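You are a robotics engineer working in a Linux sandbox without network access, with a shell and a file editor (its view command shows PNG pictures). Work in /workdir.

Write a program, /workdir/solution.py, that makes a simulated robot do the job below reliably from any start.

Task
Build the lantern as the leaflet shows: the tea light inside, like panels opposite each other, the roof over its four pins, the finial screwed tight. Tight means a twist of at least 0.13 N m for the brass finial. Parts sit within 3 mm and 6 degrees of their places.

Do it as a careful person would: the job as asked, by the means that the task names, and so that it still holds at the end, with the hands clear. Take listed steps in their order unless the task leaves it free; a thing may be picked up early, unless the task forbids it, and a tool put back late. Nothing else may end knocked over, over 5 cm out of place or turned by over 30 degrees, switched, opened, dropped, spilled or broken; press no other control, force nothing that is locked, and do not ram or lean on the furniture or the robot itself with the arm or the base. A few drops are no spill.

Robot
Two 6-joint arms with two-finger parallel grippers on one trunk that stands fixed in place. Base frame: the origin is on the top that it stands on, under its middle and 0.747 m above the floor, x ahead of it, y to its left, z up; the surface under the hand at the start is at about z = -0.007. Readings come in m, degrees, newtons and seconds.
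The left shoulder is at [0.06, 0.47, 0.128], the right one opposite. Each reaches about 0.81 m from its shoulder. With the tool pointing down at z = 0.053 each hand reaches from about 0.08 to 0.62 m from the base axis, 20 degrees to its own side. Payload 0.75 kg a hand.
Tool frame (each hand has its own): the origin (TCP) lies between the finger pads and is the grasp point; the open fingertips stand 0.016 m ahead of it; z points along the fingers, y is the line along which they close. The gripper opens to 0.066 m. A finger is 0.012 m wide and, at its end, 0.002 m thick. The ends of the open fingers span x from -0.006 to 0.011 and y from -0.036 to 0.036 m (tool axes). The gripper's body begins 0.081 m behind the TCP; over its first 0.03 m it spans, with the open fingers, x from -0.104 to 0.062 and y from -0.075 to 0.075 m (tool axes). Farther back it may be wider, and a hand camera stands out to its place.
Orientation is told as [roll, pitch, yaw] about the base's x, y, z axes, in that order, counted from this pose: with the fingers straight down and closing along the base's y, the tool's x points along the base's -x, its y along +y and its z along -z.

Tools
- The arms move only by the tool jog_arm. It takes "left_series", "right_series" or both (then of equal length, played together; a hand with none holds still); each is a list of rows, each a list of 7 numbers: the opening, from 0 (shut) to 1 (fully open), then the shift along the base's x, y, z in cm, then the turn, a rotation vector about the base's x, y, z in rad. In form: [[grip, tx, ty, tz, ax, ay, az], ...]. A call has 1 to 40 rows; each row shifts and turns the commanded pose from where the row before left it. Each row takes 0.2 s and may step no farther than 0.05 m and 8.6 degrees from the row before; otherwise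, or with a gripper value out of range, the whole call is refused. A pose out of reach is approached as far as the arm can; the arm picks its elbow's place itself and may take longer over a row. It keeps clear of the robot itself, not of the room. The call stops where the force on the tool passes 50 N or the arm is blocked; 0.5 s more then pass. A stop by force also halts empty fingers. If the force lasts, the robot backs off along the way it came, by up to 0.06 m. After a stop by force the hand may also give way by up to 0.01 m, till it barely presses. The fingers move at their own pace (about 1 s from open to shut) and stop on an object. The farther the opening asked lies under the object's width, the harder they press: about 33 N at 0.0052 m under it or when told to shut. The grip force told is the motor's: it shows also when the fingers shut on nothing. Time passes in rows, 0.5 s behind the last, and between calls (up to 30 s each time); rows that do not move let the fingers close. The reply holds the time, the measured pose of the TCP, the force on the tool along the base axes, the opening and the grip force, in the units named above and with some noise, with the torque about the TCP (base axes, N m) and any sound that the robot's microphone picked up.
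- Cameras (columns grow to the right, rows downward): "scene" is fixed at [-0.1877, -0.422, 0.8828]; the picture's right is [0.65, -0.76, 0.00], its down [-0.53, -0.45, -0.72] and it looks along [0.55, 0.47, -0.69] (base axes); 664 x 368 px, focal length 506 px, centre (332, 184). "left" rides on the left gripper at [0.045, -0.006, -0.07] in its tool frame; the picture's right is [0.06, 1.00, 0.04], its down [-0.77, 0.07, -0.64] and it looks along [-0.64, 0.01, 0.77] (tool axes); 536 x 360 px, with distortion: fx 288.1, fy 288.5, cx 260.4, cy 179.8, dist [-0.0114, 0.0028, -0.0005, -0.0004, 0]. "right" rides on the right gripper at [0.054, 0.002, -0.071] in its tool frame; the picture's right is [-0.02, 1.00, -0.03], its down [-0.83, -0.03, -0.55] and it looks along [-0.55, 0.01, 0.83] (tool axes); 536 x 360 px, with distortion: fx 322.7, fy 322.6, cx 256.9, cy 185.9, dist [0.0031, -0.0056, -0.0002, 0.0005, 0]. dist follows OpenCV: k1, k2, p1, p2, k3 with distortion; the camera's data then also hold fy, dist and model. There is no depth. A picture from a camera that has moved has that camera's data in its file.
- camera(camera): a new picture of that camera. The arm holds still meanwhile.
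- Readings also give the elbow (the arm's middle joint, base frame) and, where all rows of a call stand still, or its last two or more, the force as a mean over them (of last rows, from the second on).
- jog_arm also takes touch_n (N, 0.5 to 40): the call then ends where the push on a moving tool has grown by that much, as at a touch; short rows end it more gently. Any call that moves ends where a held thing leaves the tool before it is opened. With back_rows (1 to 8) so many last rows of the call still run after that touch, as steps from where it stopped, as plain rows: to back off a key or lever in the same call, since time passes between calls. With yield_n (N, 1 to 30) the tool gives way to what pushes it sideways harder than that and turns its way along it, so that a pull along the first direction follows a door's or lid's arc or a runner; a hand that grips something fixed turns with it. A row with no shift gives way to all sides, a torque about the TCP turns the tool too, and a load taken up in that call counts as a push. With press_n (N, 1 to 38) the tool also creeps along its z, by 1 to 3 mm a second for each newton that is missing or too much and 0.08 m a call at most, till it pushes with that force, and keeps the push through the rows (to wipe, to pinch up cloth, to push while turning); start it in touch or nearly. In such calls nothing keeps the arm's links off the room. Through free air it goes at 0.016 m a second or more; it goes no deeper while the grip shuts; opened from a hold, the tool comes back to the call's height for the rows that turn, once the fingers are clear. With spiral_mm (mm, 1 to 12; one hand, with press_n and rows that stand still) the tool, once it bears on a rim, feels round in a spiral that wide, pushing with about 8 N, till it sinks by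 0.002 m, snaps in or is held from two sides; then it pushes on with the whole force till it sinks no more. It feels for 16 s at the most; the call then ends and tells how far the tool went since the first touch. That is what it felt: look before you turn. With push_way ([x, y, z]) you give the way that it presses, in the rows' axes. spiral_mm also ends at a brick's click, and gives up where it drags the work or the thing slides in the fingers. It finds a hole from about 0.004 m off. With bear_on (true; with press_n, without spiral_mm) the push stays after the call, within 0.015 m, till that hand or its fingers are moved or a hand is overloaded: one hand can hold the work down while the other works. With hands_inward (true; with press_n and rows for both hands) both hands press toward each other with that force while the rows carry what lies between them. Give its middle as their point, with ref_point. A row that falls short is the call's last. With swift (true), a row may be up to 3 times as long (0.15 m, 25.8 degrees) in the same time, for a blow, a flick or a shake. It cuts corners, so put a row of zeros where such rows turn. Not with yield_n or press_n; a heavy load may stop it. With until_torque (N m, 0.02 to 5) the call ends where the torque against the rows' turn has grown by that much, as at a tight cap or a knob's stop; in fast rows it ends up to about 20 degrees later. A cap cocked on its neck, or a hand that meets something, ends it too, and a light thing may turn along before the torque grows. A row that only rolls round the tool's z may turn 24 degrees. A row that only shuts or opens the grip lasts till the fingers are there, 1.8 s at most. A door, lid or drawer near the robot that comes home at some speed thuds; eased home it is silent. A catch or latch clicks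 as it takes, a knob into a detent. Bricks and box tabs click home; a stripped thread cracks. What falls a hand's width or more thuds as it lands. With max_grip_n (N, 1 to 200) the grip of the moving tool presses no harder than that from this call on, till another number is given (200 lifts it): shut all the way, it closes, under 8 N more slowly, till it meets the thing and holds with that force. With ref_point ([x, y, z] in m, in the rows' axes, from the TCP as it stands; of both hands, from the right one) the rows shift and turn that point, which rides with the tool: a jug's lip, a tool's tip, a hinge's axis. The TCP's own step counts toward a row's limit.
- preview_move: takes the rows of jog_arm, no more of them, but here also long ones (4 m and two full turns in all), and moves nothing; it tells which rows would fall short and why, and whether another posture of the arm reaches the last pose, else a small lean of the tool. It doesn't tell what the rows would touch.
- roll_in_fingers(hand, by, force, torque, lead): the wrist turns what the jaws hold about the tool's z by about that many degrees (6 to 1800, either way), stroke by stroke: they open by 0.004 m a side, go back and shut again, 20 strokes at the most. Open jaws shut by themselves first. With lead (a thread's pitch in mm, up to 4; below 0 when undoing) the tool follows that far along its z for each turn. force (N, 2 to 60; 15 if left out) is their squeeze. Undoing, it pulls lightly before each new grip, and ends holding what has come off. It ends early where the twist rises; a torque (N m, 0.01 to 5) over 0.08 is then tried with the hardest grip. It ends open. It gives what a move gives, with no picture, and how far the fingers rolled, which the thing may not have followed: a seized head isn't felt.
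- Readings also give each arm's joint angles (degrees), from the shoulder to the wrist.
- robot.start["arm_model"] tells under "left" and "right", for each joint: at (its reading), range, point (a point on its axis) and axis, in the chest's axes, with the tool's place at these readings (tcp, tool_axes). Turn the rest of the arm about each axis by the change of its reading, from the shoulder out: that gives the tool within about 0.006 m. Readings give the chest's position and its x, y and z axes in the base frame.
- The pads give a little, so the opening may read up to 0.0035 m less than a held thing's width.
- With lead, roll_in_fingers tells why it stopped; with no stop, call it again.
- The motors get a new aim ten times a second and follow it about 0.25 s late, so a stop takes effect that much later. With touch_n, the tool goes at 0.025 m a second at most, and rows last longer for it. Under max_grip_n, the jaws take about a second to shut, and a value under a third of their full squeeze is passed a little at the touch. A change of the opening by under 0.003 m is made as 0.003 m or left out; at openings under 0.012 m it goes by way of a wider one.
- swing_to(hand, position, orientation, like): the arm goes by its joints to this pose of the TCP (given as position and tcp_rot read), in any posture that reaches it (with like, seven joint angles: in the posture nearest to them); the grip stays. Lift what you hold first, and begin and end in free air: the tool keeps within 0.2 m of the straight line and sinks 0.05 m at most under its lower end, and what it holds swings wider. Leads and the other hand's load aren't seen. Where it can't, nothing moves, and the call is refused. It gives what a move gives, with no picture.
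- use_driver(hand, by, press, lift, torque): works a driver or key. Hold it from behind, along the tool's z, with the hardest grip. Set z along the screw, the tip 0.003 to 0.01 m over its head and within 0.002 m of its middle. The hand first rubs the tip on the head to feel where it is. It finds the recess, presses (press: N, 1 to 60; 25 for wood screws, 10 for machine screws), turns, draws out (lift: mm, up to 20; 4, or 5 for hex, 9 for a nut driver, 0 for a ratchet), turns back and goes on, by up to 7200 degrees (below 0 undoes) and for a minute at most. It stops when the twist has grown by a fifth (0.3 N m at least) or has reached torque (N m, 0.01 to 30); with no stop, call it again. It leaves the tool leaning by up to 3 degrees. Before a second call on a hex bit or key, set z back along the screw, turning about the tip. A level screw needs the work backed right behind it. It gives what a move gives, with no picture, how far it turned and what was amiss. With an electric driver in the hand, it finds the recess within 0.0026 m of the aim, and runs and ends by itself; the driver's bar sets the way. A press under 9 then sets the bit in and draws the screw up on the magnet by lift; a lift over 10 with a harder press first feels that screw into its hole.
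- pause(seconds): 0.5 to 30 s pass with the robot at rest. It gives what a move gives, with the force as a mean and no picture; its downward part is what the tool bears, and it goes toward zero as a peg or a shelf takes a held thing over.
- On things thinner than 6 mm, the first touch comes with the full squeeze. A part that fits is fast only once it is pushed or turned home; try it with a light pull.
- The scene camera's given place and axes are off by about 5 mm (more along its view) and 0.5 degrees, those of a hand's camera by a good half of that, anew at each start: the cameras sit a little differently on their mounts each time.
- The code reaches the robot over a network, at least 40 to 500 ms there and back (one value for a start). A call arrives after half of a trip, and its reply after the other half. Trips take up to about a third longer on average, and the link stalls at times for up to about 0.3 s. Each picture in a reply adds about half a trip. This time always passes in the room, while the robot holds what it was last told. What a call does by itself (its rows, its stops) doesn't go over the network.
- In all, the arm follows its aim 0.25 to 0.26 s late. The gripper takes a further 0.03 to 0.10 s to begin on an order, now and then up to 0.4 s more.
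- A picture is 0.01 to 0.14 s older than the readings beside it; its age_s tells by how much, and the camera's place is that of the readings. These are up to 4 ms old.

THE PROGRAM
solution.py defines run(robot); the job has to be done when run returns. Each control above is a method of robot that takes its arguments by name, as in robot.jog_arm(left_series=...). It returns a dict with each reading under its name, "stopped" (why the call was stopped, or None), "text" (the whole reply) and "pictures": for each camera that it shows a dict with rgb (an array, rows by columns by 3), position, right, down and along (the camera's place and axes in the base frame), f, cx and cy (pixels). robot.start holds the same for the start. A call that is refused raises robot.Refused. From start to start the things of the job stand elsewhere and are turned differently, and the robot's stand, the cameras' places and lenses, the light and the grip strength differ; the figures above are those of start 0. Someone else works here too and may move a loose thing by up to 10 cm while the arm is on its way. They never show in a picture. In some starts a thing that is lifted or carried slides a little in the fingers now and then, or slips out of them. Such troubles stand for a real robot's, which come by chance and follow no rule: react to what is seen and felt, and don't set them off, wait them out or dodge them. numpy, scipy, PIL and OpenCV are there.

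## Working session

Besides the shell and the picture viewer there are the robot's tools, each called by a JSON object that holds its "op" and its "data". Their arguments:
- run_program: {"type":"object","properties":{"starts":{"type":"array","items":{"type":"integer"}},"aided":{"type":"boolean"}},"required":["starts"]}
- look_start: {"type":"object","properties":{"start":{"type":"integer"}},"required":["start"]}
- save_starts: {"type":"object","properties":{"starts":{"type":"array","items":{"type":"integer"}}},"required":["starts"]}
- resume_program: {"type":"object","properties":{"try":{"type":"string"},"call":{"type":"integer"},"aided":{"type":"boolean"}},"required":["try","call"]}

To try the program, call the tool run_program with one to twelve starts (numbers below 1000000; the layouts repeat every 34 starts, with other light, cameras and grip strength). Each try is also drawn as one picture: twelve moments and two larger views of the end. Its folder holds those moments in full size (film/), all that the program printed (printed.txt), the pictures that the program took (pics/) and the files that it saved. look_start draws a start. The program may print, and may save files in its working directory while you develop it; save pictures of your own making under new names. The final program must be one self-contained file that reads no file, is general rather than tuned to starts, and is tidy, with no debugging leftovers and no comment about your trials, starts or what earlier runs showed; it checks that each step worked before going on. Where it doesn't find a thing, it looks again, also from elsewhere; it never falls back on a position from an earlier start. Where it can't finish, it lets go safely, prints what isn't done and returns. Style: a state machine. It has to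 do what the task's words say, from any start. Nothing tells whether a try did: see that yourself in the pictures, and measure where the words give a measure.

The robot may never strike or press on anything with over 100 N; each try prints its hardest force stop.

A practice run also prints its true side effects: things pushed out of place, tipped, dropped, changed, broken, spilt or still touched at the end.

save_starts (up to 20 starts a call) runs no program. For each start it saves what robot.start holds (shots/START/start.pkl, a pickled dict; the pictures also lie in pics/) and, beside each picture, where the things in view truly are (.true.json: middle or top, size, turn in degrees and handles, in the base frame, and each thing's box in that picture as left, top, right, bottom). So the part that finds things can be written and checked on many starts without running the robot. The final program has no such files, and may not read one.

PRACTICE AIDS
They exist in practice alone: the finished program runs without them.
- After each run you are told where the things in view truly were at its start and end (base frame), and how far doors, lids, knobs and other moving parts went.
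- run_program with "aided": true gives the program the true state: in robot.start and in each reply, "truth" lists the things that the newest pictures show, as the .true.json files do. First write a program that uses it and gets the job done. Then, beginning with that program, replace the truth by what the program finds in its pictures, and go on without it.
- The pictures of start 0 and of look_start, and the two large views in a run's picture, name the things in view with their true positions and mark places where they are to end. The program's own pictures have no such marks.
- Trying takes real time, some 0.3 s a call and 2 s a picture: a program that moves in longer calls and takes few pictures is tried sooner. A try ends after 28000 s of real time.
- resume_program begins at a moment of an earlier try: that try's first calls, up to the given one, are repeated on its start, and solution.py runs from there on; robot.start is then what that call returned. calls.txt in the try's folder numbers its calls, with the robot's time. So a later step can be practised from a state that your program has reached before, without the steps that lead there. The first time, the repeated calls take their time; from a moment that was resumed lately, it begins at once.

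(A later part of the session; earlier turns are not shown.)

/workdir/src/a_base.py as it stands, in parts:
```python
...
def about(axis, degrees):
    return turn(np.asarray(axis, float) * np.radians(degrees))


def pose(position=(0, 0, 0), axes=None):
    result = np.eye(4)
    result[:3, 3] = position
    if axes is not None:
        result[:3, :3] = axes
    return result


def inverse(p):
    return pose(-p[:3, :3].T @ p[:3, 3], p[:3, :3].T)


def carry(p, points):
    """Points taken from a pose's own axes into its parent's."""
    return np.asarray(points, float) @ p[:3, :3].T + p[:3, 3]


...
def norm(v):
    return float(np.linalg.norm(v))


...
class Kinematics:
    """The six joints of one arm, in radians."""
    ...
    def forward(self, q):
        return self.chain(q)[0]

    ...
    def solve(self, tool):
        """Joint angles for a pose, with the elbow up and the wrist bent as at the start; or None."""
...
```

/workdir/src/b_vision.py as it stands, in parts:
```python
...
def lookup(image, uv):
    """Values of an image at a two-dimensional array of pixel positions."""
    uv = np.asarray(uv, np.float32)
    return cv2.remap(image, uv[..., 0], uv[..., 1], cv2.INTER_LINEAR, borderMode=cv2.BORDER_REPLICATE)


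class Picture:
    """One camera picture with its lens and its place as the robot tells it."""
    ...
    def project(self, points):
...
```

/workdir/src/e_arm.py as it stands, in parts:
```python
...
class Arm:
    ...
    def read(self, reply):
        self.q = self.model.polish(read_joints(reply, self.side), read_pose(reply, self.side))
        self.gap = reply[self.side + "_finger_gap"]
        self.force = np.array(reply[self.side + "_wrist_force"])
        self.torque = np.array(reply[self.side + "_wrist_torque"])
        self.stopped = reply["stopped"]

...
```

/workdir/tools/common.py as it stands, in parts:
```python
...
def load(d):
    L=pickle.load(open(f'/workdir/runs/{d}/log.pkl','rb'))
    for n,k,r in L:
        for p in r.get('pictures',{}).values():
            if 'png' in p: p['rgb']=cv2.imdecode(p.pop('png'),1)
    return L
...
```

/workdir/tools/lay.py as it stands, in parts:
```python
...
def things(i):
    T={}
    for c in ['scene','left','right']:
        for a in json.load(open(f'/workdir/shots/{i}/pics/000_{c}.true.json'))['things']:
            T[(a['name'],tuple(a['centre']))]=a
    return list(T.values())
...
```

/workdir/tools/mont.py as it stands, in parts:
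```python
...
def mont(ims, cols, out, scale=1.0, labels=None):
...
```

```bash
cd /workdir && cat src/c_parts.py src/d_fingers.py src/e_arm.py; cat tools/common.py tools/build.py exp/logger.py tools/mont.py tools/lay.py
```

```text
# ------------------------------------------------------------------- parts

def frame_shape(a=54.38, b=39.70, s0=45.02, s1=49.12, d=44.38, zt=114.5, zf=16.03, p=48.98, h0=69.79, h1=38.19, zh=9.07,
                r0=19.88, r1=25.47, zr=20.8, pr=3.14, zp=124.25, w=58.0):
    shape = Shape("wood", 3.0)
    shape.prism(box(-w, w, -w, w), 0, zf)
    shape.solid(box(-w, w, -w, w), 0, zf)
    shape.prism(circle(r1, 40), zf, zr, foot=False)
    shape.prism(circle(r0, 40)[::-1], zf, zr, foot=False)
    for outline in quarters([(a, b), (a, a), (b, a), (b, s1), (d, s1), (d, d), (s1, d), (s1, b)]):
        shape.prism(outline, zf, zt)
    for outline in quarters(box(b, s0, b, s0)):
        shape.prism(outline, zf, zt)
    for outline in quarters(box(b, a, b, a)):
        shape.solid(outline, zf, zt)
    for centre in quarters((p, p)):
        shape.lathe([(pr, zt), (pr * 0.93, zt + 4), (pr * 0.5, zp)], centre, 8)
        shape.solid(circle(pr * 0.7, 8, centre), zt, zp - 1)
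    for outline in quarters([(h0, h1), (h0, h0), (h1, h0), (h1, w - 1), (w - 1, w - 1), (w - 1, h1)]):
        shape.prism(outline, 0, zh)
    for outline in quarters(box(h1, h0, h1, h0)):
        shape.solid(outline, 0, zh)
    return shape
# ----------------------------------------------------------------- fingers

FINGERS = {
    -1: np.array([[26, -45, -42], [26, -2, -42], [18.17, -23.76, -33.89], [8.26, -1.63, 15.83],
                  [7.98, -0.06, 16.26], [-1.72, 0.02, 16.1], [-20.7, -5.36, -35.91]]),
    1: np.array([[26, 45, -42], [26, 2, -42], [17.9, 23.93, -33.7], [8.02, 1.87, 16.04],
                 [7.99, -0.03, 16.13], [-1.83, -0.06, 16.15], [-20.77, 5.18, -35.83]]),
}
FINGER_EDGES = [(2, 3, np.linspace(0.3, 0.97, 24)), (4, 5, np.linspace(0.15, 0.85, 8)),
                (5, 6, np.linspace(0.04, 0.9, 24))]


def finger_points(sign, gap):
    return FINGERS[sign] * MM + sign * gap / 2 * Y


def finger_edges(gap):
    """Points on both fingers' outlines in the tool's axes, and directions that keep the finger on one side."""
    points, ways = [], []
    for sign, (i, j, shares) in itertools.product(FINGERS, FINGER_EDGES):
        corners = finger_points(sign, gap)
        points.append(corners[i] + np.outer(shares, corners[j] - corners[i]))
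        ways.append(np.tile(-sign * unit(corners[j] - corners[i]), (len(shares), 1)))
    return np.vstack(points), np.vstack(ways)


def mask_fingers(picture, mount, gap, margin=4):
    for sign in FINGERS:
        corners = finger_points(sign, gap)
        behind = corners[[0, 1, 6]] * [0, 1, 0] + [-0.04, sign * 0.006, -0.05]
        for hull in (np.vstack([corners[2:], behind]), np.vstack([corners[:2], behind])):
            picture.paint(picture.free, carry(inverse(mount), hull), 0)
    picture.free = cv2.erode(picture.free, np.ones((2 * margin + 1,) * 2, np.uint8))


def fit_mount(views, told):
    """The camera's true pose on the tool, from the fingers' outlines in (picture, gap) views."""
    place = guess = inverse(told)
    prior = np.diag(np.r_[[0.004] * 3, [np.radians(0.3)] * 3] ** -2.0)
    support = 0.0
    for reach in (28, 20, 12, 7, 4, 2.5, 2):
        found = []
        for picture, gap in views:
            points, ways = finger_edges(gap)
            uv, normals = across(picture, carry(place, points), ways @ place[:3, :3].T)
            image = picture.likeness("dark") if reach > 5 else -picture.rgb.mean(2) / 60
            offset, strength = find_edges(image, uv, normals, reach, True)
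            found.append((picture, points, normals, (uv * normals).sum(1) + offset,
                          ramp(strength, 0.08, 0.3) * picture.shows(uv)))
        for _ in range(4):
            miss = np.concatenate([t - (p.project(carry(place, x)) * n).sum(1) for p, x, n, t, _ in found])
            jacobian = np.vstack([edge_jacobian(p, place, x, n) for p, x, n, _, _ in found])
            trust = np.concatenate([f[4] for f in found])
            weight = trust / (1 + (miss / (0.3 * reach)) ** 2) / (0.4 * reach) ** 2
            step = np.linalg.solve(jacobian.T @ (jacobian * weight[:, None]) + prior,
                                   jacobian.T @ (weight * miss) + prior @ twist_of(inverse(place) @ guess))
            place = place @ twist(step)
            support = float(np.mean((np.abs(miss) < 0.8) & (trust > 0.2)))
    return inverse(place), support
# -------------------------------------------------------------------- arms

FULL_GAP = 0.066
FRICTION = np.radians([0.17, 1.0, 0.47, 0.14, 0.26, 0.22])
ERROR_SPREAD = np.r_[np.radians([0.7, 0.7, 1.2, 2.5, 1.6, 3.0]), np.radians([0.04, 0.2, 0.25, 0.2]),
                     np.radians([0.1, 0.1]), [0.0005, 0.0004, 0.0007], np.radians([0.15, 0.15, 0.15])]


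class Trouble(Exception):
    """A step did not work; the state machine decides what comes next."""


class Arm:
    """One arm: where it truly is, and moves that make up for friction and sag."""

    def __init__(self, robot, side):
        self.robot, self.side = robot, side
        self.sign = 1 if side == "left" else -1
        self.model = Kinematics(robot.start, side)
        self.errors = np.zeros(len(ERROR_SPREAD))
        self.read(robot.start)
        self.command = read_pose(robot.start, side)
        self.sag = np.radians([0, 0.5, 0, 0, 0, 0])
        self.grip = 1.0
        self.told_mount = inverse(self.model.forward(self.q)) @ Picture(robot.start["pictures"][side]).told
        self.mount = self.told_mount
        self.load = None

    def read(self, reply):
        self.q = self.model.polish(read_joints(reply, self.side), read_pose(reply, self.side))
        self.gap = reply[self.side + "_finger_gap"]
        self.force = np.array(reply[self.side + "_wrist_force"])
        self.torque = np.array(reply[self.side + "_wrist_torque"])
        self.stopped = reply["stopped"]

    def bends(self, q, errors):
        return errors[:6] + np.r_[0, errors[6:10], 0] * self.model.weight_torques(q)

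    def stand(self, errors):
        foot = self.model.points[0]
        return pose(foot, turn([*errors[10:12], 0])) @ pose(-foot)

    def tool_at(self, q, errors=None):
        errors = self.errors if errors is None else errors
        return self.stand(errors) @ self.model.forward(q + self.bends(q, errors)) @ twist(errors[12:])

    @property
    def tool(self):
        return self.tool_at(self.q)

    def joints_for(self, tool, slack=0.012):
        """The readings at which the tool truly has this pose; None if it is out of easy reach."""
        plain = inverse(self.stand(self.errors)) @ tool @ inverse(twist(self.errors[12:]))
        q = self.model.solve(plain) if self.model.slack(plain) > slack else None
        if q is None or q[4] < 0.2:
            return None
        q = q - self.bends(q - self.errors[:6], self.errors)
        return q if self.model.margin(q) > 2.5 else None

    def look(self):
        """A picture from this hand's camera, with the camera's true place."""
        picture = Picture(self.robot.camera(camera=self.side)["pictures"][self.side])
        picture.q = self.q = self.model.polish(self.q, picture.told @ inverse(self.told_mount))
        picture.place = self.tool @ self.mount
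        picture.arm = self
        mask_fingers(picture, self.mount, self.gap)
        return picture

    def row_to(self, aim):
        """Rows that take the commanded pose to the given joint angles."""
        shift, vector = gap_between(self.command, self.model.forward(aim))
        count = int(max(norm(shift) / 0.048, norm(vector) / 0.145)) + 1
        shift, vector = (shift / count).round(5), (vector / count).round(4)
        self.command = stepped(self.command, shift * count, vector * count)
        return [[self.grip, *(shift * 100).tolist(), *vector.tolist()]] * count

    def send(self, rows, **options):
        for first in range(0, len(rows), 40):
            self.read(self.robot.jog_arm(**{self.side + "_series": rows[first:first + 40]}, **options))
            if self.stopped:
                self.command = self.model.forward(self.q)
                raise Trouble(f"the {self.side} arm was stopped: {self.stopped}")

    def rest(self, count=1, **options):
        self.send([[self.grip, 0, 0, 0, 0, 0, 0]] * count, **options)

    def follow(self, path, rest=1):
        """Go through a list of joint angles, one row each, aiming past each joint's friction."""
        start, aim = self.q, self.model.solve(self.command)
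        lead = np.zeros(6) if aim is None else (aim + self.sag - start).clip(-FRICTION, FRICTION)
        rows, before = [], start
        for q in path:
            moving = np.abs(q - before) > 0.0003
            wanted = np.where(moving, np.sign(q - before) * FRICTION, lead)
            if not rows and np.abs(wanted - lead).max() > 0.004:
                rows += self.row_to(start - self.sag + 0.2 * lead + 0.8 * wanted)
            lead, before = wanted, np.where(moving, q, before)
            rows += self.row_to(before - self.sag + lead)
        self.send(rows + [[self.grip, 0, 0, 0, 0, 0, 0]] * rest)
        return self.q - before

    def learn_sag(self, miss):
        self.sag = self.sag + miss

    def line_to(self, goal, step=0.02, slack=0.006):
        """Joint angles along the straight way to a pose."""
        start = self.tool
        shift, vector = gap_between(start, goal)
        count = int(max(norm(shift) / step, norm(vector) / (5 * step))) + 1
        path = [self.joints_for(stepped(start, shift * k / count, vector * k / count), slack)
                for k in range(1, count + 1)]
        if any(q is None for q in path):
            raise Trouble(f"out of the {self.side} arm's reach")
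        return path

    def move(self, goal, step=0.02, free=True, rest=1):
        """Go straight to a pose; in free air, what is missed is put down to sag."""
        miss = self.follow(self.line_to(goal, step), rest)
        if free:
            self.learn_sag(miss)

    def miss(self, goal, point=(0, 0, 0)):
        """Distance from a pose, measured at a point that rides with the tool, with the turn counted in."""
        tool = self.tool
        return norm(carry(goal, point) - carry(tool, point)) + 0.04 * norm(gap_between(tool, goal)[1])

    def settle(self, goal, within=0.0006, point=(0, 0, 0), tries=8):
        for _ in range(tries):
            if self.miss(goal, point) < within:
                return True
            self.move(goal, 0.01)
        return self.miss(goal, point) < within

    def set_gap(self, gap, force=200):
        self.grip = float(np.clip(gap / FULL_GAP, 0, 1))
        self.rest(2, max_grip_n=force)


class Calibration:
    """Both arms' joint errors, the parts' scale and the frame's place, from pictures of the frame."""

    def __init__(self, arms, frame):
        self.arms = arms
        self.first = frame
        self.spread = np.r_[0.03, 0.03, 0.008, 0.2, 0.03, ERROR_SPREAD, ERROR_SPREAD]
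        self.values = np.zeros(len(self.spread))
        self.views = []

    def frame(self, values=None):
        values = self.values if values is None else values
        return self.first @ twist(np.r_[values[:3], 0, 0, values[3]])

    def columns(self, arm):
        return 5 + len(ERROR_SPREAD) * self.arms.index(arm) + np.arange(len(ERROR_SPREAD))

    def add(self, fit):
        slop = np.diag(np.r_[[0.0002] * 3, [0.0007] * 3] ** 2)
        weight = np.linalg.inv(np.linalg.inv(fit.information + 1e-3 * np.eye(6)) + slop)
        self.views.append((fit.picture.arm, fit.picture.q, fit.place, np.linalg.cholesky(weight).T))

    def residual(self, view, values):
        arm, q, place, root = view
        expected = inverse(arm.tool_at(q, values[self.columns(arm)]) @ arm.mount) @ self.frame(values)
        expected[:3, 3] /= 1 + values[4]
        return root @ twist_of(inverse(place) @ expected)

    def solve(self, rounds=2):
        for _ in range(rounds):
            matrix, pull = np.diag(self.spread ** -2.0), -self.values / self.spread ** 2
            for view in self.views:
                columns = np.r_[np.arange(5), self.columns(view[0])]
                residual = self.residual(view, self.values)
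                nudged = self.values + 1e-4 * np.eye(len(self.values))[columns]
                jacobian = np.array([self.residual(view, v) - residual for v in nudged]).T / 1e-4
                weight = 1 / max(1.0, norm(residual) / 4)
                matrix[np.ix_(columns, columns)] += weight * jacobian.T @ jacobian
                pull[columns] -= weight * jacobian.T @ residual
            self.values = self.values + np.linalg.solve(matrix, pull)
        for arm in self.arms:
            arm.errors = self.values[self.columns(arm)]
        return float(np.median([norm(self.residual(view, self.values)) for view in self.views]))
import sys,pickle,glob,json,time
sys.path.insert(0,'/workdir/tools')
from mont import mont
for _f in sorted(glob.glob('/workdir/src/*.py')): exec(compile(open(_f).read(),_f,'exec'))
np.set_printoptions(precision=2,suppress=True,linewidth=170)
def load(d):
    L=pickle.load(open(f'/workdir/runs/{d}/log.pkl','rb'))
    for n,k,r in L:
        for p in r.get('pictures',{}).values():
            if 'png' in p: p['rgb']=cv2.imdecode(p.pop('png'),1)
    return L
def truth(L):
    T={}
    for n,k,r in L:
        for t in r.get('truth',[]): T.setdefault(t['name'],t)
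    return T
def draw(P,items,k=2,crop=None):
    im=cv2.resize(P.rgb[...,::-1].astype(np.uint8),None,fx=k,fy=k,interpolation=cv2.INTER_CUBIC)
    m=cv2.resize(P.free,None,fx=k,fy=k,interpolation=0); im[cv2.morphologyEx(m,cv2.MORPH_GRADIENT,np.ones((2,2)))>0]=(255,128,0)
    for shape,place,col in items:
        pts,_=shape.visible(P,place)
        for u in (P.project(carry(place,pts))+.5)*k-.5: cv2.circle(im,tuple((u*16).round().astype(int).tolist()),8,col,-1,cv2.LINE_AA,4)
    return im
import inspect
from scipy.spatial import cKDTree
def refine_shape(fn,R,fixed=(),iters=4,par=None,reaches=(3,2,1.5),spread=None,free=None):
    par=par or {k:v.default for k,v in inspect.signature(fn).parameters.items() if isinstance(v.default,float)}
    names=[k for k in par if k not in fixed and (free is None or k in free)]
    for it in range(iters):
        S=fn(**par); tree=cKDTree(S.edges[:,:3])
        D=np.array([(fn(**{**par,k:par[k]+1e-5}).edges[:,:3]-S.edges[:,:3])/1e-5 for k in names])
        H=np.eye(len(names))*1.0;g=np.zeros(len(names));sup=[];md=[]
        for a in R:
            f=Fit(a['P'],S,a['place'],np.diag(np.r_[[.02]*3,[.07]*3]**2) if spread is None else spread).sharpen(reaches); a['P'].maps={}
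            if f.count<8: continue
            a['place']=f.place;a['info']=f.information;a['sup']=f.support
            pts,nr,tg,tr,miss=f.matches; idx=tree.query(pts)[1]
            Jp=edge_jacobian(a['P'],f.place,pts,nr); J=(D[:,idx]*Jp[None,:,:3]).sum(2).T
            w=tr/(1+(miss/(.3*reaches[-1]))**2)
            A=Jp.T@(Jp*w[:,None])+f.prior;B=J.T@(Jp*w[:,None]);b=Jp.T@(w*miss)
            H+=J.T@(J*w[:,None])-B@np.linalg.solve(A,B.T);g+=J.T@(w*miss)-B@np.linalg.solve(A,b);sup.append(f.support);md.append(np.median(np.abs(miss[tr>.2])))
        for k,d in zip(names,np.linalg.solve(H,g)): par[k]+=1.3*d
    print('sup %.3f med %.3f'%(np.mean(sup),np.mean(md)),', '.join(f'{k}={v:.2f}' for k,v in par.items()))
    return par
import sys,glob
files=sys.argv[1:]
open('/workdir/solution.py','w').write('\n\n'.join(open(f).read().strip('\n')+'\n' for f in files))


import pickle, time as _time, traceback
class Logger:
    def __init__(s, robot):
        s._r = robot; s.start = robot.start; s.Refused = robot.Refused
        s.log = [('start', {}, s._slim(robot.start))]
    def _slim(s, r):
        r = dict(r)
        r['pictures'] = {k: {**{a: b for a, b in v.items() if a != 'rgb'}, 'png': cv2.imencode('.png', v['rgb'])[1]} for k, v in r.get('pictures', {}).items()}
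        return r
    def note(s, tag, **k): s.log.append(('note', dict(tag=tag, **k), {}))
    def __getattr__(s, n):
        f = getattr(s._r, n)
        def g(**k):
            r = f(**k); s.log.append((n, k, r)); return r
        return g
    def save(s):
        pickle.dump([s.log[0]] + [(n, k, s._slim(r)) for n, k, r in s.log[1:]], open('log.pkl', 'wb'))
_run = run
def run(robot):
    r = Logger(robot)
    try: _run(r)
    except Exception: traceback.print_exc(); print(traceback.format_exc()[-600:])
    finally: r.save()
import cv2, numpy as np, sys
def mont(ims, cols, out, scale=1.0, labels=None):
    ims=[cv2.resize(i,None,fx=scale,fy=scale,interpolation=cv2.INTER_CUBIC if scale>1 else cv2.INTER_AREA) if scale!=1 else i.copy() for i in ims]
    h=max(i.shape[0] for i in ims); w=max(i.shape[1] for i in ims)
    rows=(len(ims)+cols-1)//cols
    M=np.zeros((rows*h,cols*w,3),np.uint8)
    for k,i in enumerate(ims):
        if i.ndim==2: i=cv2.cvtColor(i,cv2.COLOR_GRAY2BGR)
        if labels: 
            cv2.putText(i,str(labels[k]),(3,14),0,0.5,(0,0,0),3);cv2.putText(i,str(labels[k]),(3,14),0,0.5,(0,255,255),1)
        M[(k//cols)*h:(k//cols)*h+i.shape[0],(k%cols)*w:(k%cols)*w+i.shape[1]]=i
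    cv2.imwrite(out,M)
if __name__=='__main__':
    out,cols,scale=sys.argv[1],int(sys.argv[2]),float(sys.argv[3])
    mont([cv2.imread(f) for f in sys.argv[4:]],cols,out,scale,[f.split('/')[-1][:-4] for f in sys.argv[4:]])
import json,sys,pickle
K={'battery tea light':'T','fir panel':'F','star panel':'S','lantern roof':'R','brass finial':'N','lantern frame':'L'}
def things(i):
    T={}
    for c in ['scene','left','right']:
        for a in json.load(open(f'/workdir/shots/{i}/pics/000_{c}.true.json'))['things']:
            T[(a['name'],tuple(a['centre']))]=a
    return list(T.values())
if __name__=='__main__':
  for i in sys.argv[1:]:
    s=''
    for a in things(i):
        k=K.get(a['name'])
        if k: s+=f" {k}({a['centre'][0]*1000:.0f},{a['centre'][1]*1000:.0f},{a['yaw']:.0f})"
        if k in ('N','L'): s+=f"[{a['size'][0]*1000:.0f} t{a['tilt']} z{a['foot_top_z'][0]*1000:.0f}]"
    print(i,s,pickle.load(open(f'/workdir/shots/{i}/start.pkl','rb'))['pictures']['scene']['position'])
```

```bash
cd /workdir && cat > /tmp/t.py <<'E'
exec(open('/workdir/tools/common.py').read())
S=pickle.load(open('shots/0/start.pkl','rb'))
print(S['arm_model']['left'])
K=Kinematics(S,'left')
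print(np.degrees(K.limits), K.points, K.axes, K.wrist)
rng=np.random.default_rng(0)
bad=0
for i in range(300):
    q=np.radians([rng.uniform(-80,80),rng.uniform(-40,50),rng.uniform(20,130),rng.uniform(-80,80),rng.uniform(20,110),rng.uniform(-170,170)])
    T=K.forward(q); q2=K.solve(T)
    if q2 is None or np.abs(q2-q).max()>1e-3:
        bad+=1
        if bad<8: print(np.degrees(q),None if q2 is None else np.degrees(q2))
print(bad)
print(json.load(open('shots/0/pics/000_scene.true.json')))
E
python3 /tmp/t.py
```

```text
{'at': [25.27, -7.17, 0.0, 93.2, -0.02, 94.6, 25.19], 'range': [[-175.0, 175.0], [-104.0, 70.0], [0.0, 0.0], [2.0, 178.0], [-175.0, 175.0], [-105.0, 126.0], [-175.0, 175.0]], 'point': [[0.06, 0.47, -0.048], [0.06, 0.47, 0.0], [0.06, 0.47, 0.0], [0.0796, 0.4608, 0.3051], [0.26, 0.3756, 0.319], [0.3502, 0.333, 0.3259], [0.3492, 0.3335, 0.2211]], 'axis': [[0.0, 0.0, -1.0], [0.4268, 0.9043, 0.0], [0.0, 0.0, 0.0], [0.4268, 0.9043, 0.0], [-0.9022, 0.4258, -0.0692], [0.4268, 0.9043, 0.0004], [0.0098, -0.005, 0.9999]], 'slides': [False, False, False, False, False, False, False], 'tcp': [0.3484, 0.334, 0.1261], 'tool_axes': [[-1.0, 0.0005, 0.009], [0.0005, 1.0, 0.005], [-0.009, 0.005, -0.9999]]}
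[[-175.  175.]
 [-104.   70.]
 [   2.  178.]
 [-175.  175.]
 [-105.  126.]
 [-175.  175.]] [[0.06 0.47 0.08]
 [0.06 0.47 0.13]
 [0.08 0.46 0.43]
 [0.26 0.38 0.45]
 [0.35 0.33 0.45]
 [0.35 0.33 0.35]] [[ 0.    0.   -1.  ]
 [ 0.43  0.9   0.  ]
 [ 0.43  0.9   0.  ]
 [-0.9   0.43 -0.07]
 [ 0.43  0.9   0.  ]
 [ 0.01 -0.01  1.  ]] [-0.  -0.  -0.2]
[-15.27 -22.13  29.98  12.85  46.88  58.48] [ 164.53  -18.89   29.98 -169.54   65.45   63.07]
[ 68.39  47.11  21.62  58.18 108.31 155.45] [ 68.39  47.16  21.51  58.2  108.34 155.51]
[  57.71  -17.76   35.54   27.21   84.32 -113.2 ] [  57.74  -17.73   35.47   27.18   84.34 -113.18]
[   3.17   -1.6    24.47  -48.96  105.05 -114.73] [   3.16   -1.54   24.36  -48.96  105.08 -114.77]
[ 39.72 -32.2   66.84 -16.52  38.2  148.89] [ 39.78 -32.19  66.83 -16.62  38.21 148.94]
[-64.84 -39.56  55.52  78.52  43.82 112.44] [ 115.14  -26.71   55.5  -131.74   65.45  161.77]
[  69.85   -5.11   38.13   60.31  100.53 -153.59] [  69.86   -5.08   38.06   60.31  100.54 -153.56]
33
{'time_s': 0.0, 'things': [{'name': 'battery tea light', 'centre': [0.287, -0.042, 0.02], 'size': [0.037, 0.037, 0.036], 'yaw': -29.0, 'tilt': 0, 'foot_top_z': [0.002, 0.038], 'box': [334, 274, 352, 293]}, {'name': 'fir panel', 'centre': [0.333, 0.231, 0.05], 'size': [0.088, 0.004, 0.098], 'yaw': 86.0, 'tilt': 0, 'foot_top_z': [0.002, 0.099], 'box': [250, 173, 279, 219]}, {'name': 'fir panel', 'centre': [0.461, 0.222, 0.05], 'size': [0.088, 0.004, 0.098], 'yaw': 86.0, 'tilt': 0, 'foot_top_z': [0.002, 0.099], 'box': [291, 147, 319, 191]}, {'name': 'star panel', 'centre': [0.342, 0.363, 0.05], 'size': [0.088, 0.004, 0.098], 'yaw': 86.0, 'tilt': 0, 'foot_top_z': [0.002, 0.099], 'box': [216, 147, 244, 191]}, {'name': 'star panel', 'centre': [0.454, 0.357, 0.05], 'size': [0.088, 0.004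, 0.098], 'yaw': 83.0, 'tilt': 0, 'foot_top_z': [0.002, 0.099], 'box': [252, 126, 277, 171]}, {'name': 'lantern roof', 'centre': [0.412, -0.237, 0.023], 'size': [0.124, 0.124, 0.042], 'yaw': 171.0, 'tilt': 0, 'foot_top_z': [0.002, 0.044], 'box': [412, 263, 498, 337]}, {'name': 'brass finial', 'centre': [0.257, 0.086, 0.015], 'size': [0.027, 0.027, 0.035], 'yaw': 39.0, 'tilt': 90, 'foot_top_z': [0.002, 0.028], 'box': [282, 252, 295, 269]}, {'name': 'beeswax candle', 'centre': [0.381, -0.416, 0.048], 'size': [0.02, 0.02, 0.092], 'yaw': -148.0, 'tilt': 0, 'foot_top_z': [0.002, 0.093], 'box': [526, 336, 548, 366]}, {'name': 'beeswax candle', 'centre': [0.458, -0.515, 0.048], 'size': [0.02, 0.02, 0.092], 'yaw': -61.0, 'tilt': 0, 'foot_top_z': [0.002, 0.093]}, {'name': 'beeswax candle', 'centre': [0.479, -0.398, 0.048], 'size': [0.02, 0.02, 0.092], 'yaw': -134.0, 'tilt': 0, 'foot_top_z': [0.002, 0.093], 'box': [539, 294, 562, 326]}, {'name': 'brass candle cup', 'centre': [0.353, -0.481, 0.019], 'size': [0.041, 0.041, 0.034], 'yaw': -64.0, 'tilt': 0, 'foot_top_z': [0.002, 0.036]}, {'name': 'beeswax candle', 'centre': [0.463, -0.591, 0.048], 'size': [0.02, 0.02, 0.092], 'yaw': -70.0, 'tilt': 0, 'foot_top_z': [0.002, 0.093]}, {'name': 'advent ring', 'centre': [0.32, -0.738, 0.017], 'size': [0.288, 0.288, 0.031], 'yaw': -94.0, 'tilt': 0, 'foot_top_z': [0.002, 0.033]}, {'name': 'advent board', 'centre': [0.32, -0.739, 0.006], 'size': [0.757, 0.289, 0.027], 'yaw': -94.0, 'tilt': 0, 'foot_top_z': [-0.007, 0.02], 'box': [488, 311, 571, 368]}, {'name': 'advent leaflet', 'centre': [0.583, -0.756, 0.125], 'size': [0.42, 0.193, 0.265], 'yaw': -94.0, 'tilt': 0, 'foot_top_z': [-0.007, 0.258], 'box': [631, 322, 664, 368]}, {'name': 'lantern frame', 'centre': [0.375, 0.055, 0.064], 'size': [0.116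, 0.116, 0.124], 'yaw': -94.0, 'tilt': 0, 'foot_top_z': [0.002, 0.126], 'box': [298, 177, 371, 265]}]}
```

View /workdir/start0/pics/000_scene.png

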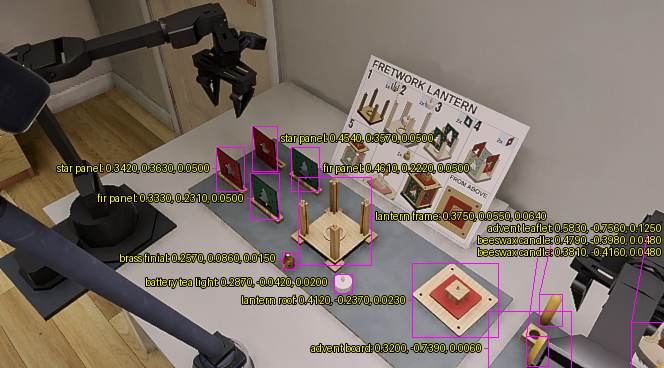

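```bash
cd /workdir && cat > /tmp/t.py <<'E'
exec(open('/workdir/tools/common.py').read())
from lay import things
import os
ims=[];lab=[]
for i in sorted(int(x) for x in os.listdir('shots')):
    S=pickle.load(open(f'shots/{i}/start.pkl','rb'))
    T=things(i)
    fr=[t for t in T if t['name']=='lantern frame']
    if not fr: continue
    c=np.array(fr[0]['centre']); yaw=fr[0]['yaw']+90
    F=pose([c[0],c[1],0],about(Z,yaw))
    P=Picture(S['pictures']['scene'])
    u,v=np.meshgrid(np.linspace(0.27,-0.27,324),np.linspace(1.1,-0.1,200))
    pts=np.stack([0.18+v*0.13,u,v*0.258],-1)
    uv=P.project(carry(inverse(P.told)@F,pts))
    im=lookup(P.rgb,uv)[...,::-1].astype(np.uint8)
    ims.append(im);lab.append(i)
mont(ims[:24],6,'view/a.jpg',1.0,lab);mont(ims[24:],6,'view/b.jpg',1.0,lab[24:])
E
python3 /tmp/t.py
```

```text
(no output)
```

View /workdir/view/a.jpg

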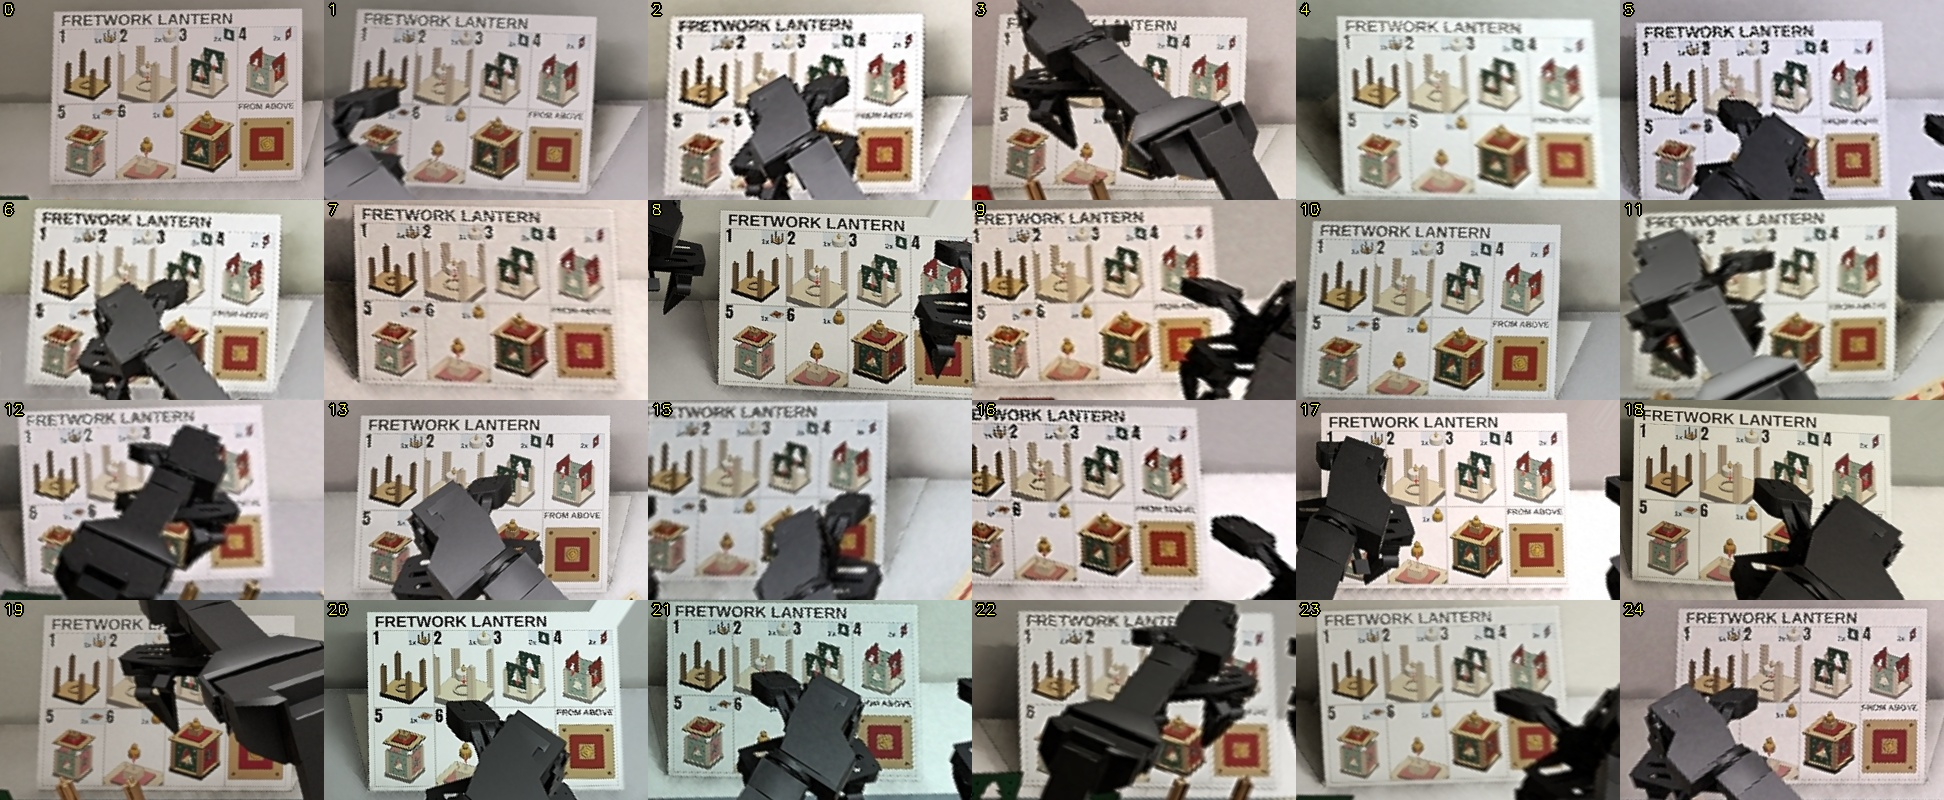

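View /workdir/view/b.jpg

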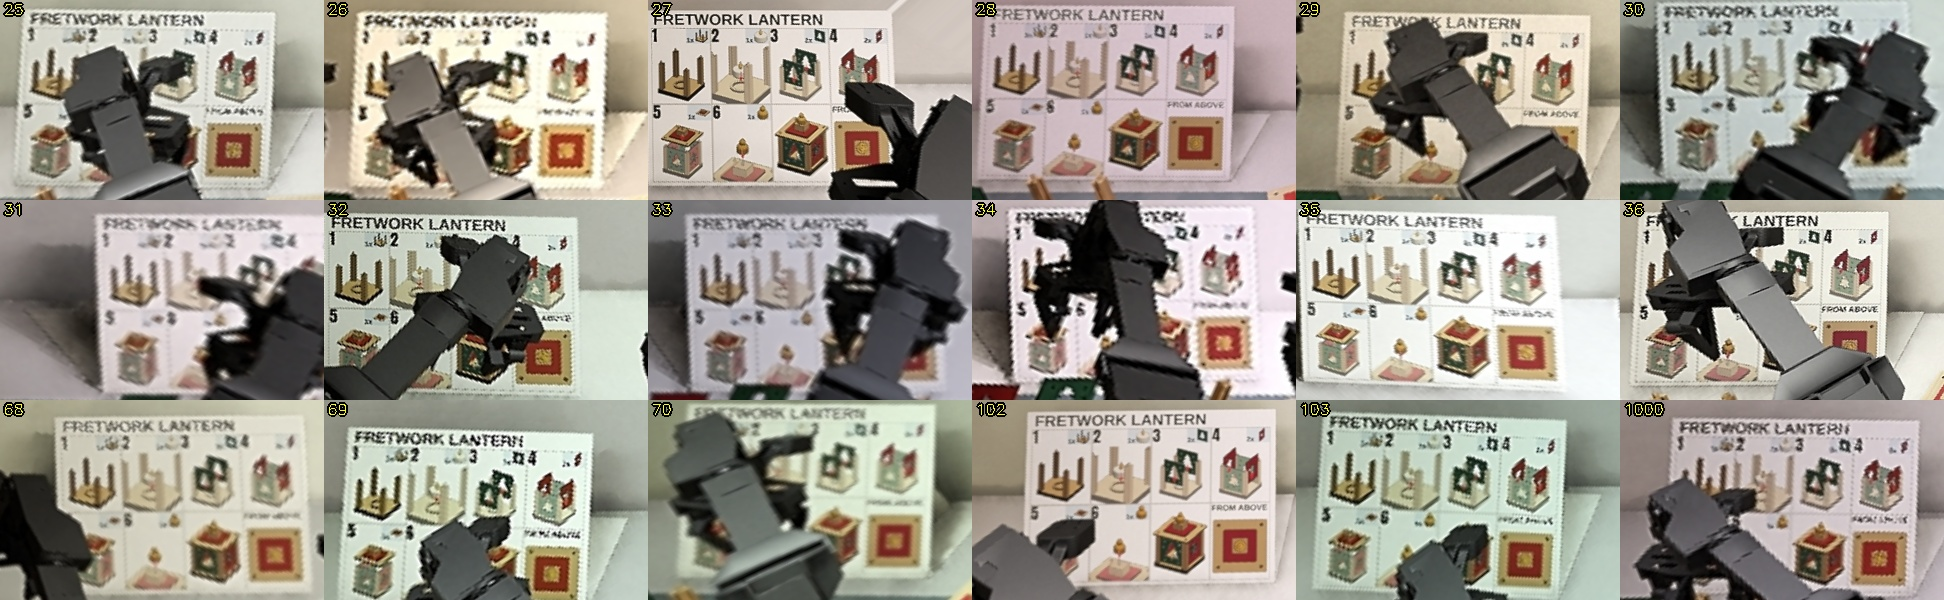

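```bash
cd /workdir && cat > /tmp/t.py <<'E'
exec(open('/workdir/tools/common.py').read())
from lay import things,K
L=np.array([.06,.47]);R=np.array([.06,-.47])
for i in range(34):
    s=''
    for a in sorted(things(i),key=lambda a:'LTRNFS'.find(K.get(a['name'],'x'))):
        k=K.get(a['name']);c=np.array(a['centre'][:2])
        if k in ('L','T','R','N'): s+=f" {k}({c[0]*1000:.0f},{c[1]*1000:.0f}|{norm(c-L)*100:.0f},{norm(c-R)*100:.0f})"
        elif k: s+=f" {k}{c[0]*100:.0f},{c[1]*100:.0f}"
    print(i,s)
E
python3 /tmp/t.py
```

```text
0  L(375,55|52,61) T(287,-42|56,48) R(412,-237|79,42) N(257,86|43,59) F33,23 F46,22 S34,36 S45,36
1  L(379,17|55,58) T(276,-294|79,28) R(426,-220|78,44) N(269,69|45,58) F47,31 F44,18 S34,32 S34,19
2  L(320,71|48,60) T(327,-169|69,40) R(462,-250|82,46) N(155,-55|53,43) F40,38 F37,24 S26,37 S29,24
3  L(346,36|52,58) T(265,-81|59,44) R(383,-205|75,42) N(272,-233|73,32) F30,33 F41,34 S40,20 S29,20
4  L(353,0|55,55) T(298,-133|65,41) R(401,-235|78,41) N(164,-127|61,36) F31,17 F43,16 S43,29
5  L(352,-24|57,53) T(274,-194|70,35) R(441,-304|86,42) N(218,77|42,57) F40,28 F41,15 S25,26 S28,14
6  L(338,-2|55,54) T(288,-180|69,37) R(447,-333|89,41) N(255,-272|77,28) F41,31 F28,31 S38,16 S28,17
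7  L(341,-16|56,53) T(287,-140|65,40) R(383,-289|82,37) N(187,-123|61,37) F42,28 F43,15 S29,28 S29,15
8  L(297,44|49,57) T(246,-62|56,45) R(310,-218|73,35) N(139,-99|57,38) F35,33 F35,21 S23,31 S23,20
9  L(372,-45|60,53) T(318,-152|67,41) R(384,-279|82,38) N(245,-126|62,39) F33,12 F43,13 S32,24 S46,24
10  L(348,119|45,66) T(276,-167|67,37) R(424,-197|76,45) N(212,114|39,60) F32,39 F28,28 S40,42 S40,28
11  L(357,81|49,63) T(362,-125|67,46) R(481,-204|79,50) N(193,-62|55,43) F40,36 F40,25 S31,37 S28,24
12  L(371,76|50,63) T(344,-231|76,37) R(473,-217|80,48) N(232,-83|58,42) F39,36 F43,25 S29,37 S32,23
13  L(344,63|50,60) T(289,-131|64,41) R(421,-196|76,45) N(181,-25|51,46) F30,35 F28,22 S40,37 S43,22
14  T(308,-41|57,50) R(435,-223|79,45) N(244,14|49,52) F26,38 F41,24 S29,24 S39,38
15  L(361,-25|58,54) T(334,-317|83,31) R(507,-311|90,47) N(242,-109|61,40) F42,29 F40,15 S26,27 S30,14
16  L(357,-23|58,54) T(322,-305|82,31) R(449,-331|89,41) N(264,-170|67,36) F34,27 F43,14 S47,26 S32,14
17  L(343,29|52,57) T(268,-166|67,37) R(354,-266|79,36) N(258,-82|59,44) F45,32 F29,20 S29,34 S40,21
18  L(318,0|54,54) T(260,-163|66,37) R(342,-312|83,32) N(216,-191|68,32) F25,17 F35,30 S37,18
19  L(335,-31|57,52) T(264,-146|65,38) R(340,-322|84,32) N(264,-197|70,34) F38,25 F39,14 S30,27 S30,13
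20  L(377,22|55,59) T(329,-177|70,40) R(470,-297|87,45) N(287,49|48,57) F44,33 F45,20 S34,33 S32,19
21  L(366,-4|56,56) T(300,-131|65,42) R(286,-274|78,30) N(265,-45|55,47) F45,29 F42,18 S33,30 S32,17
22  L(356,-33|58,53) T(284,-144|65,40) R(413,-250|80,42) N(157,-157|63,33) F46,27 F41,14 S33,28 S31,14
23  L(366,-11|57,55) T(286,-143|65,40) R(396,-325|86,37) N(232,-138|63,37) F49,27 F44,15 S35,28 S35,15
24  L(338,62|49,60) T(296,-82|60,45) R(396,-220|77,42) N(235,38|47,54) F38,37 F37,23 S23,35 S27,22
25  L(371,-35|59,53) T(327,-158|68,41) R(478,-316|89,45) N(323,-384|89,28) F44,27 F41,15 S29,26 S30,13
26  L(377,12|56,58) T(359,-294|82,35) R(509,-298|89,48) N(331,-149|68,42) F39,33 F42,19 S27,30 S30,18
27  L(359,64|50,61) T(331,-223|74,37) R(450,-179|76,49) N(267,-14|53,50) F28,35 F39,22 S29,22 S39,34
28  L(334,97|46,63) T(275,-45|56,48) R(436,-216|78,45) N(150,-16|49,46) F42,38 F39,27 S26,38 S28,26
29  L(276,-38|55,48) T(186,-207|69,29) R(320,-349|86,29) N(169,-52|53,43) F35,27 F34,13 S23,26 S22,13
30  L(337,24|53,57) T(292,-297|80,29) R(382,-256|79,39) N(246,-120|62,40) F40,34 F41,20 S27,33 S28,20
31  L(362,-29|58,53) T(294,-189|70,37) R(389,-307|84,37) N(253,-99|60,42) F31,14 F44,14 S33,27 S42,27
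32  L(302,-6|53,52) T(248,-179|68,35) R(341,-278|80,34) N(202,-48|54,45) F38,27 F36,16 S22,28 S24,16
33  L(365,116|47,66) T(322,-174|70,40) R(461,-176|76,50) N(272,-36|55,48) F28,41 F44,29 S29,28 S40,42
```

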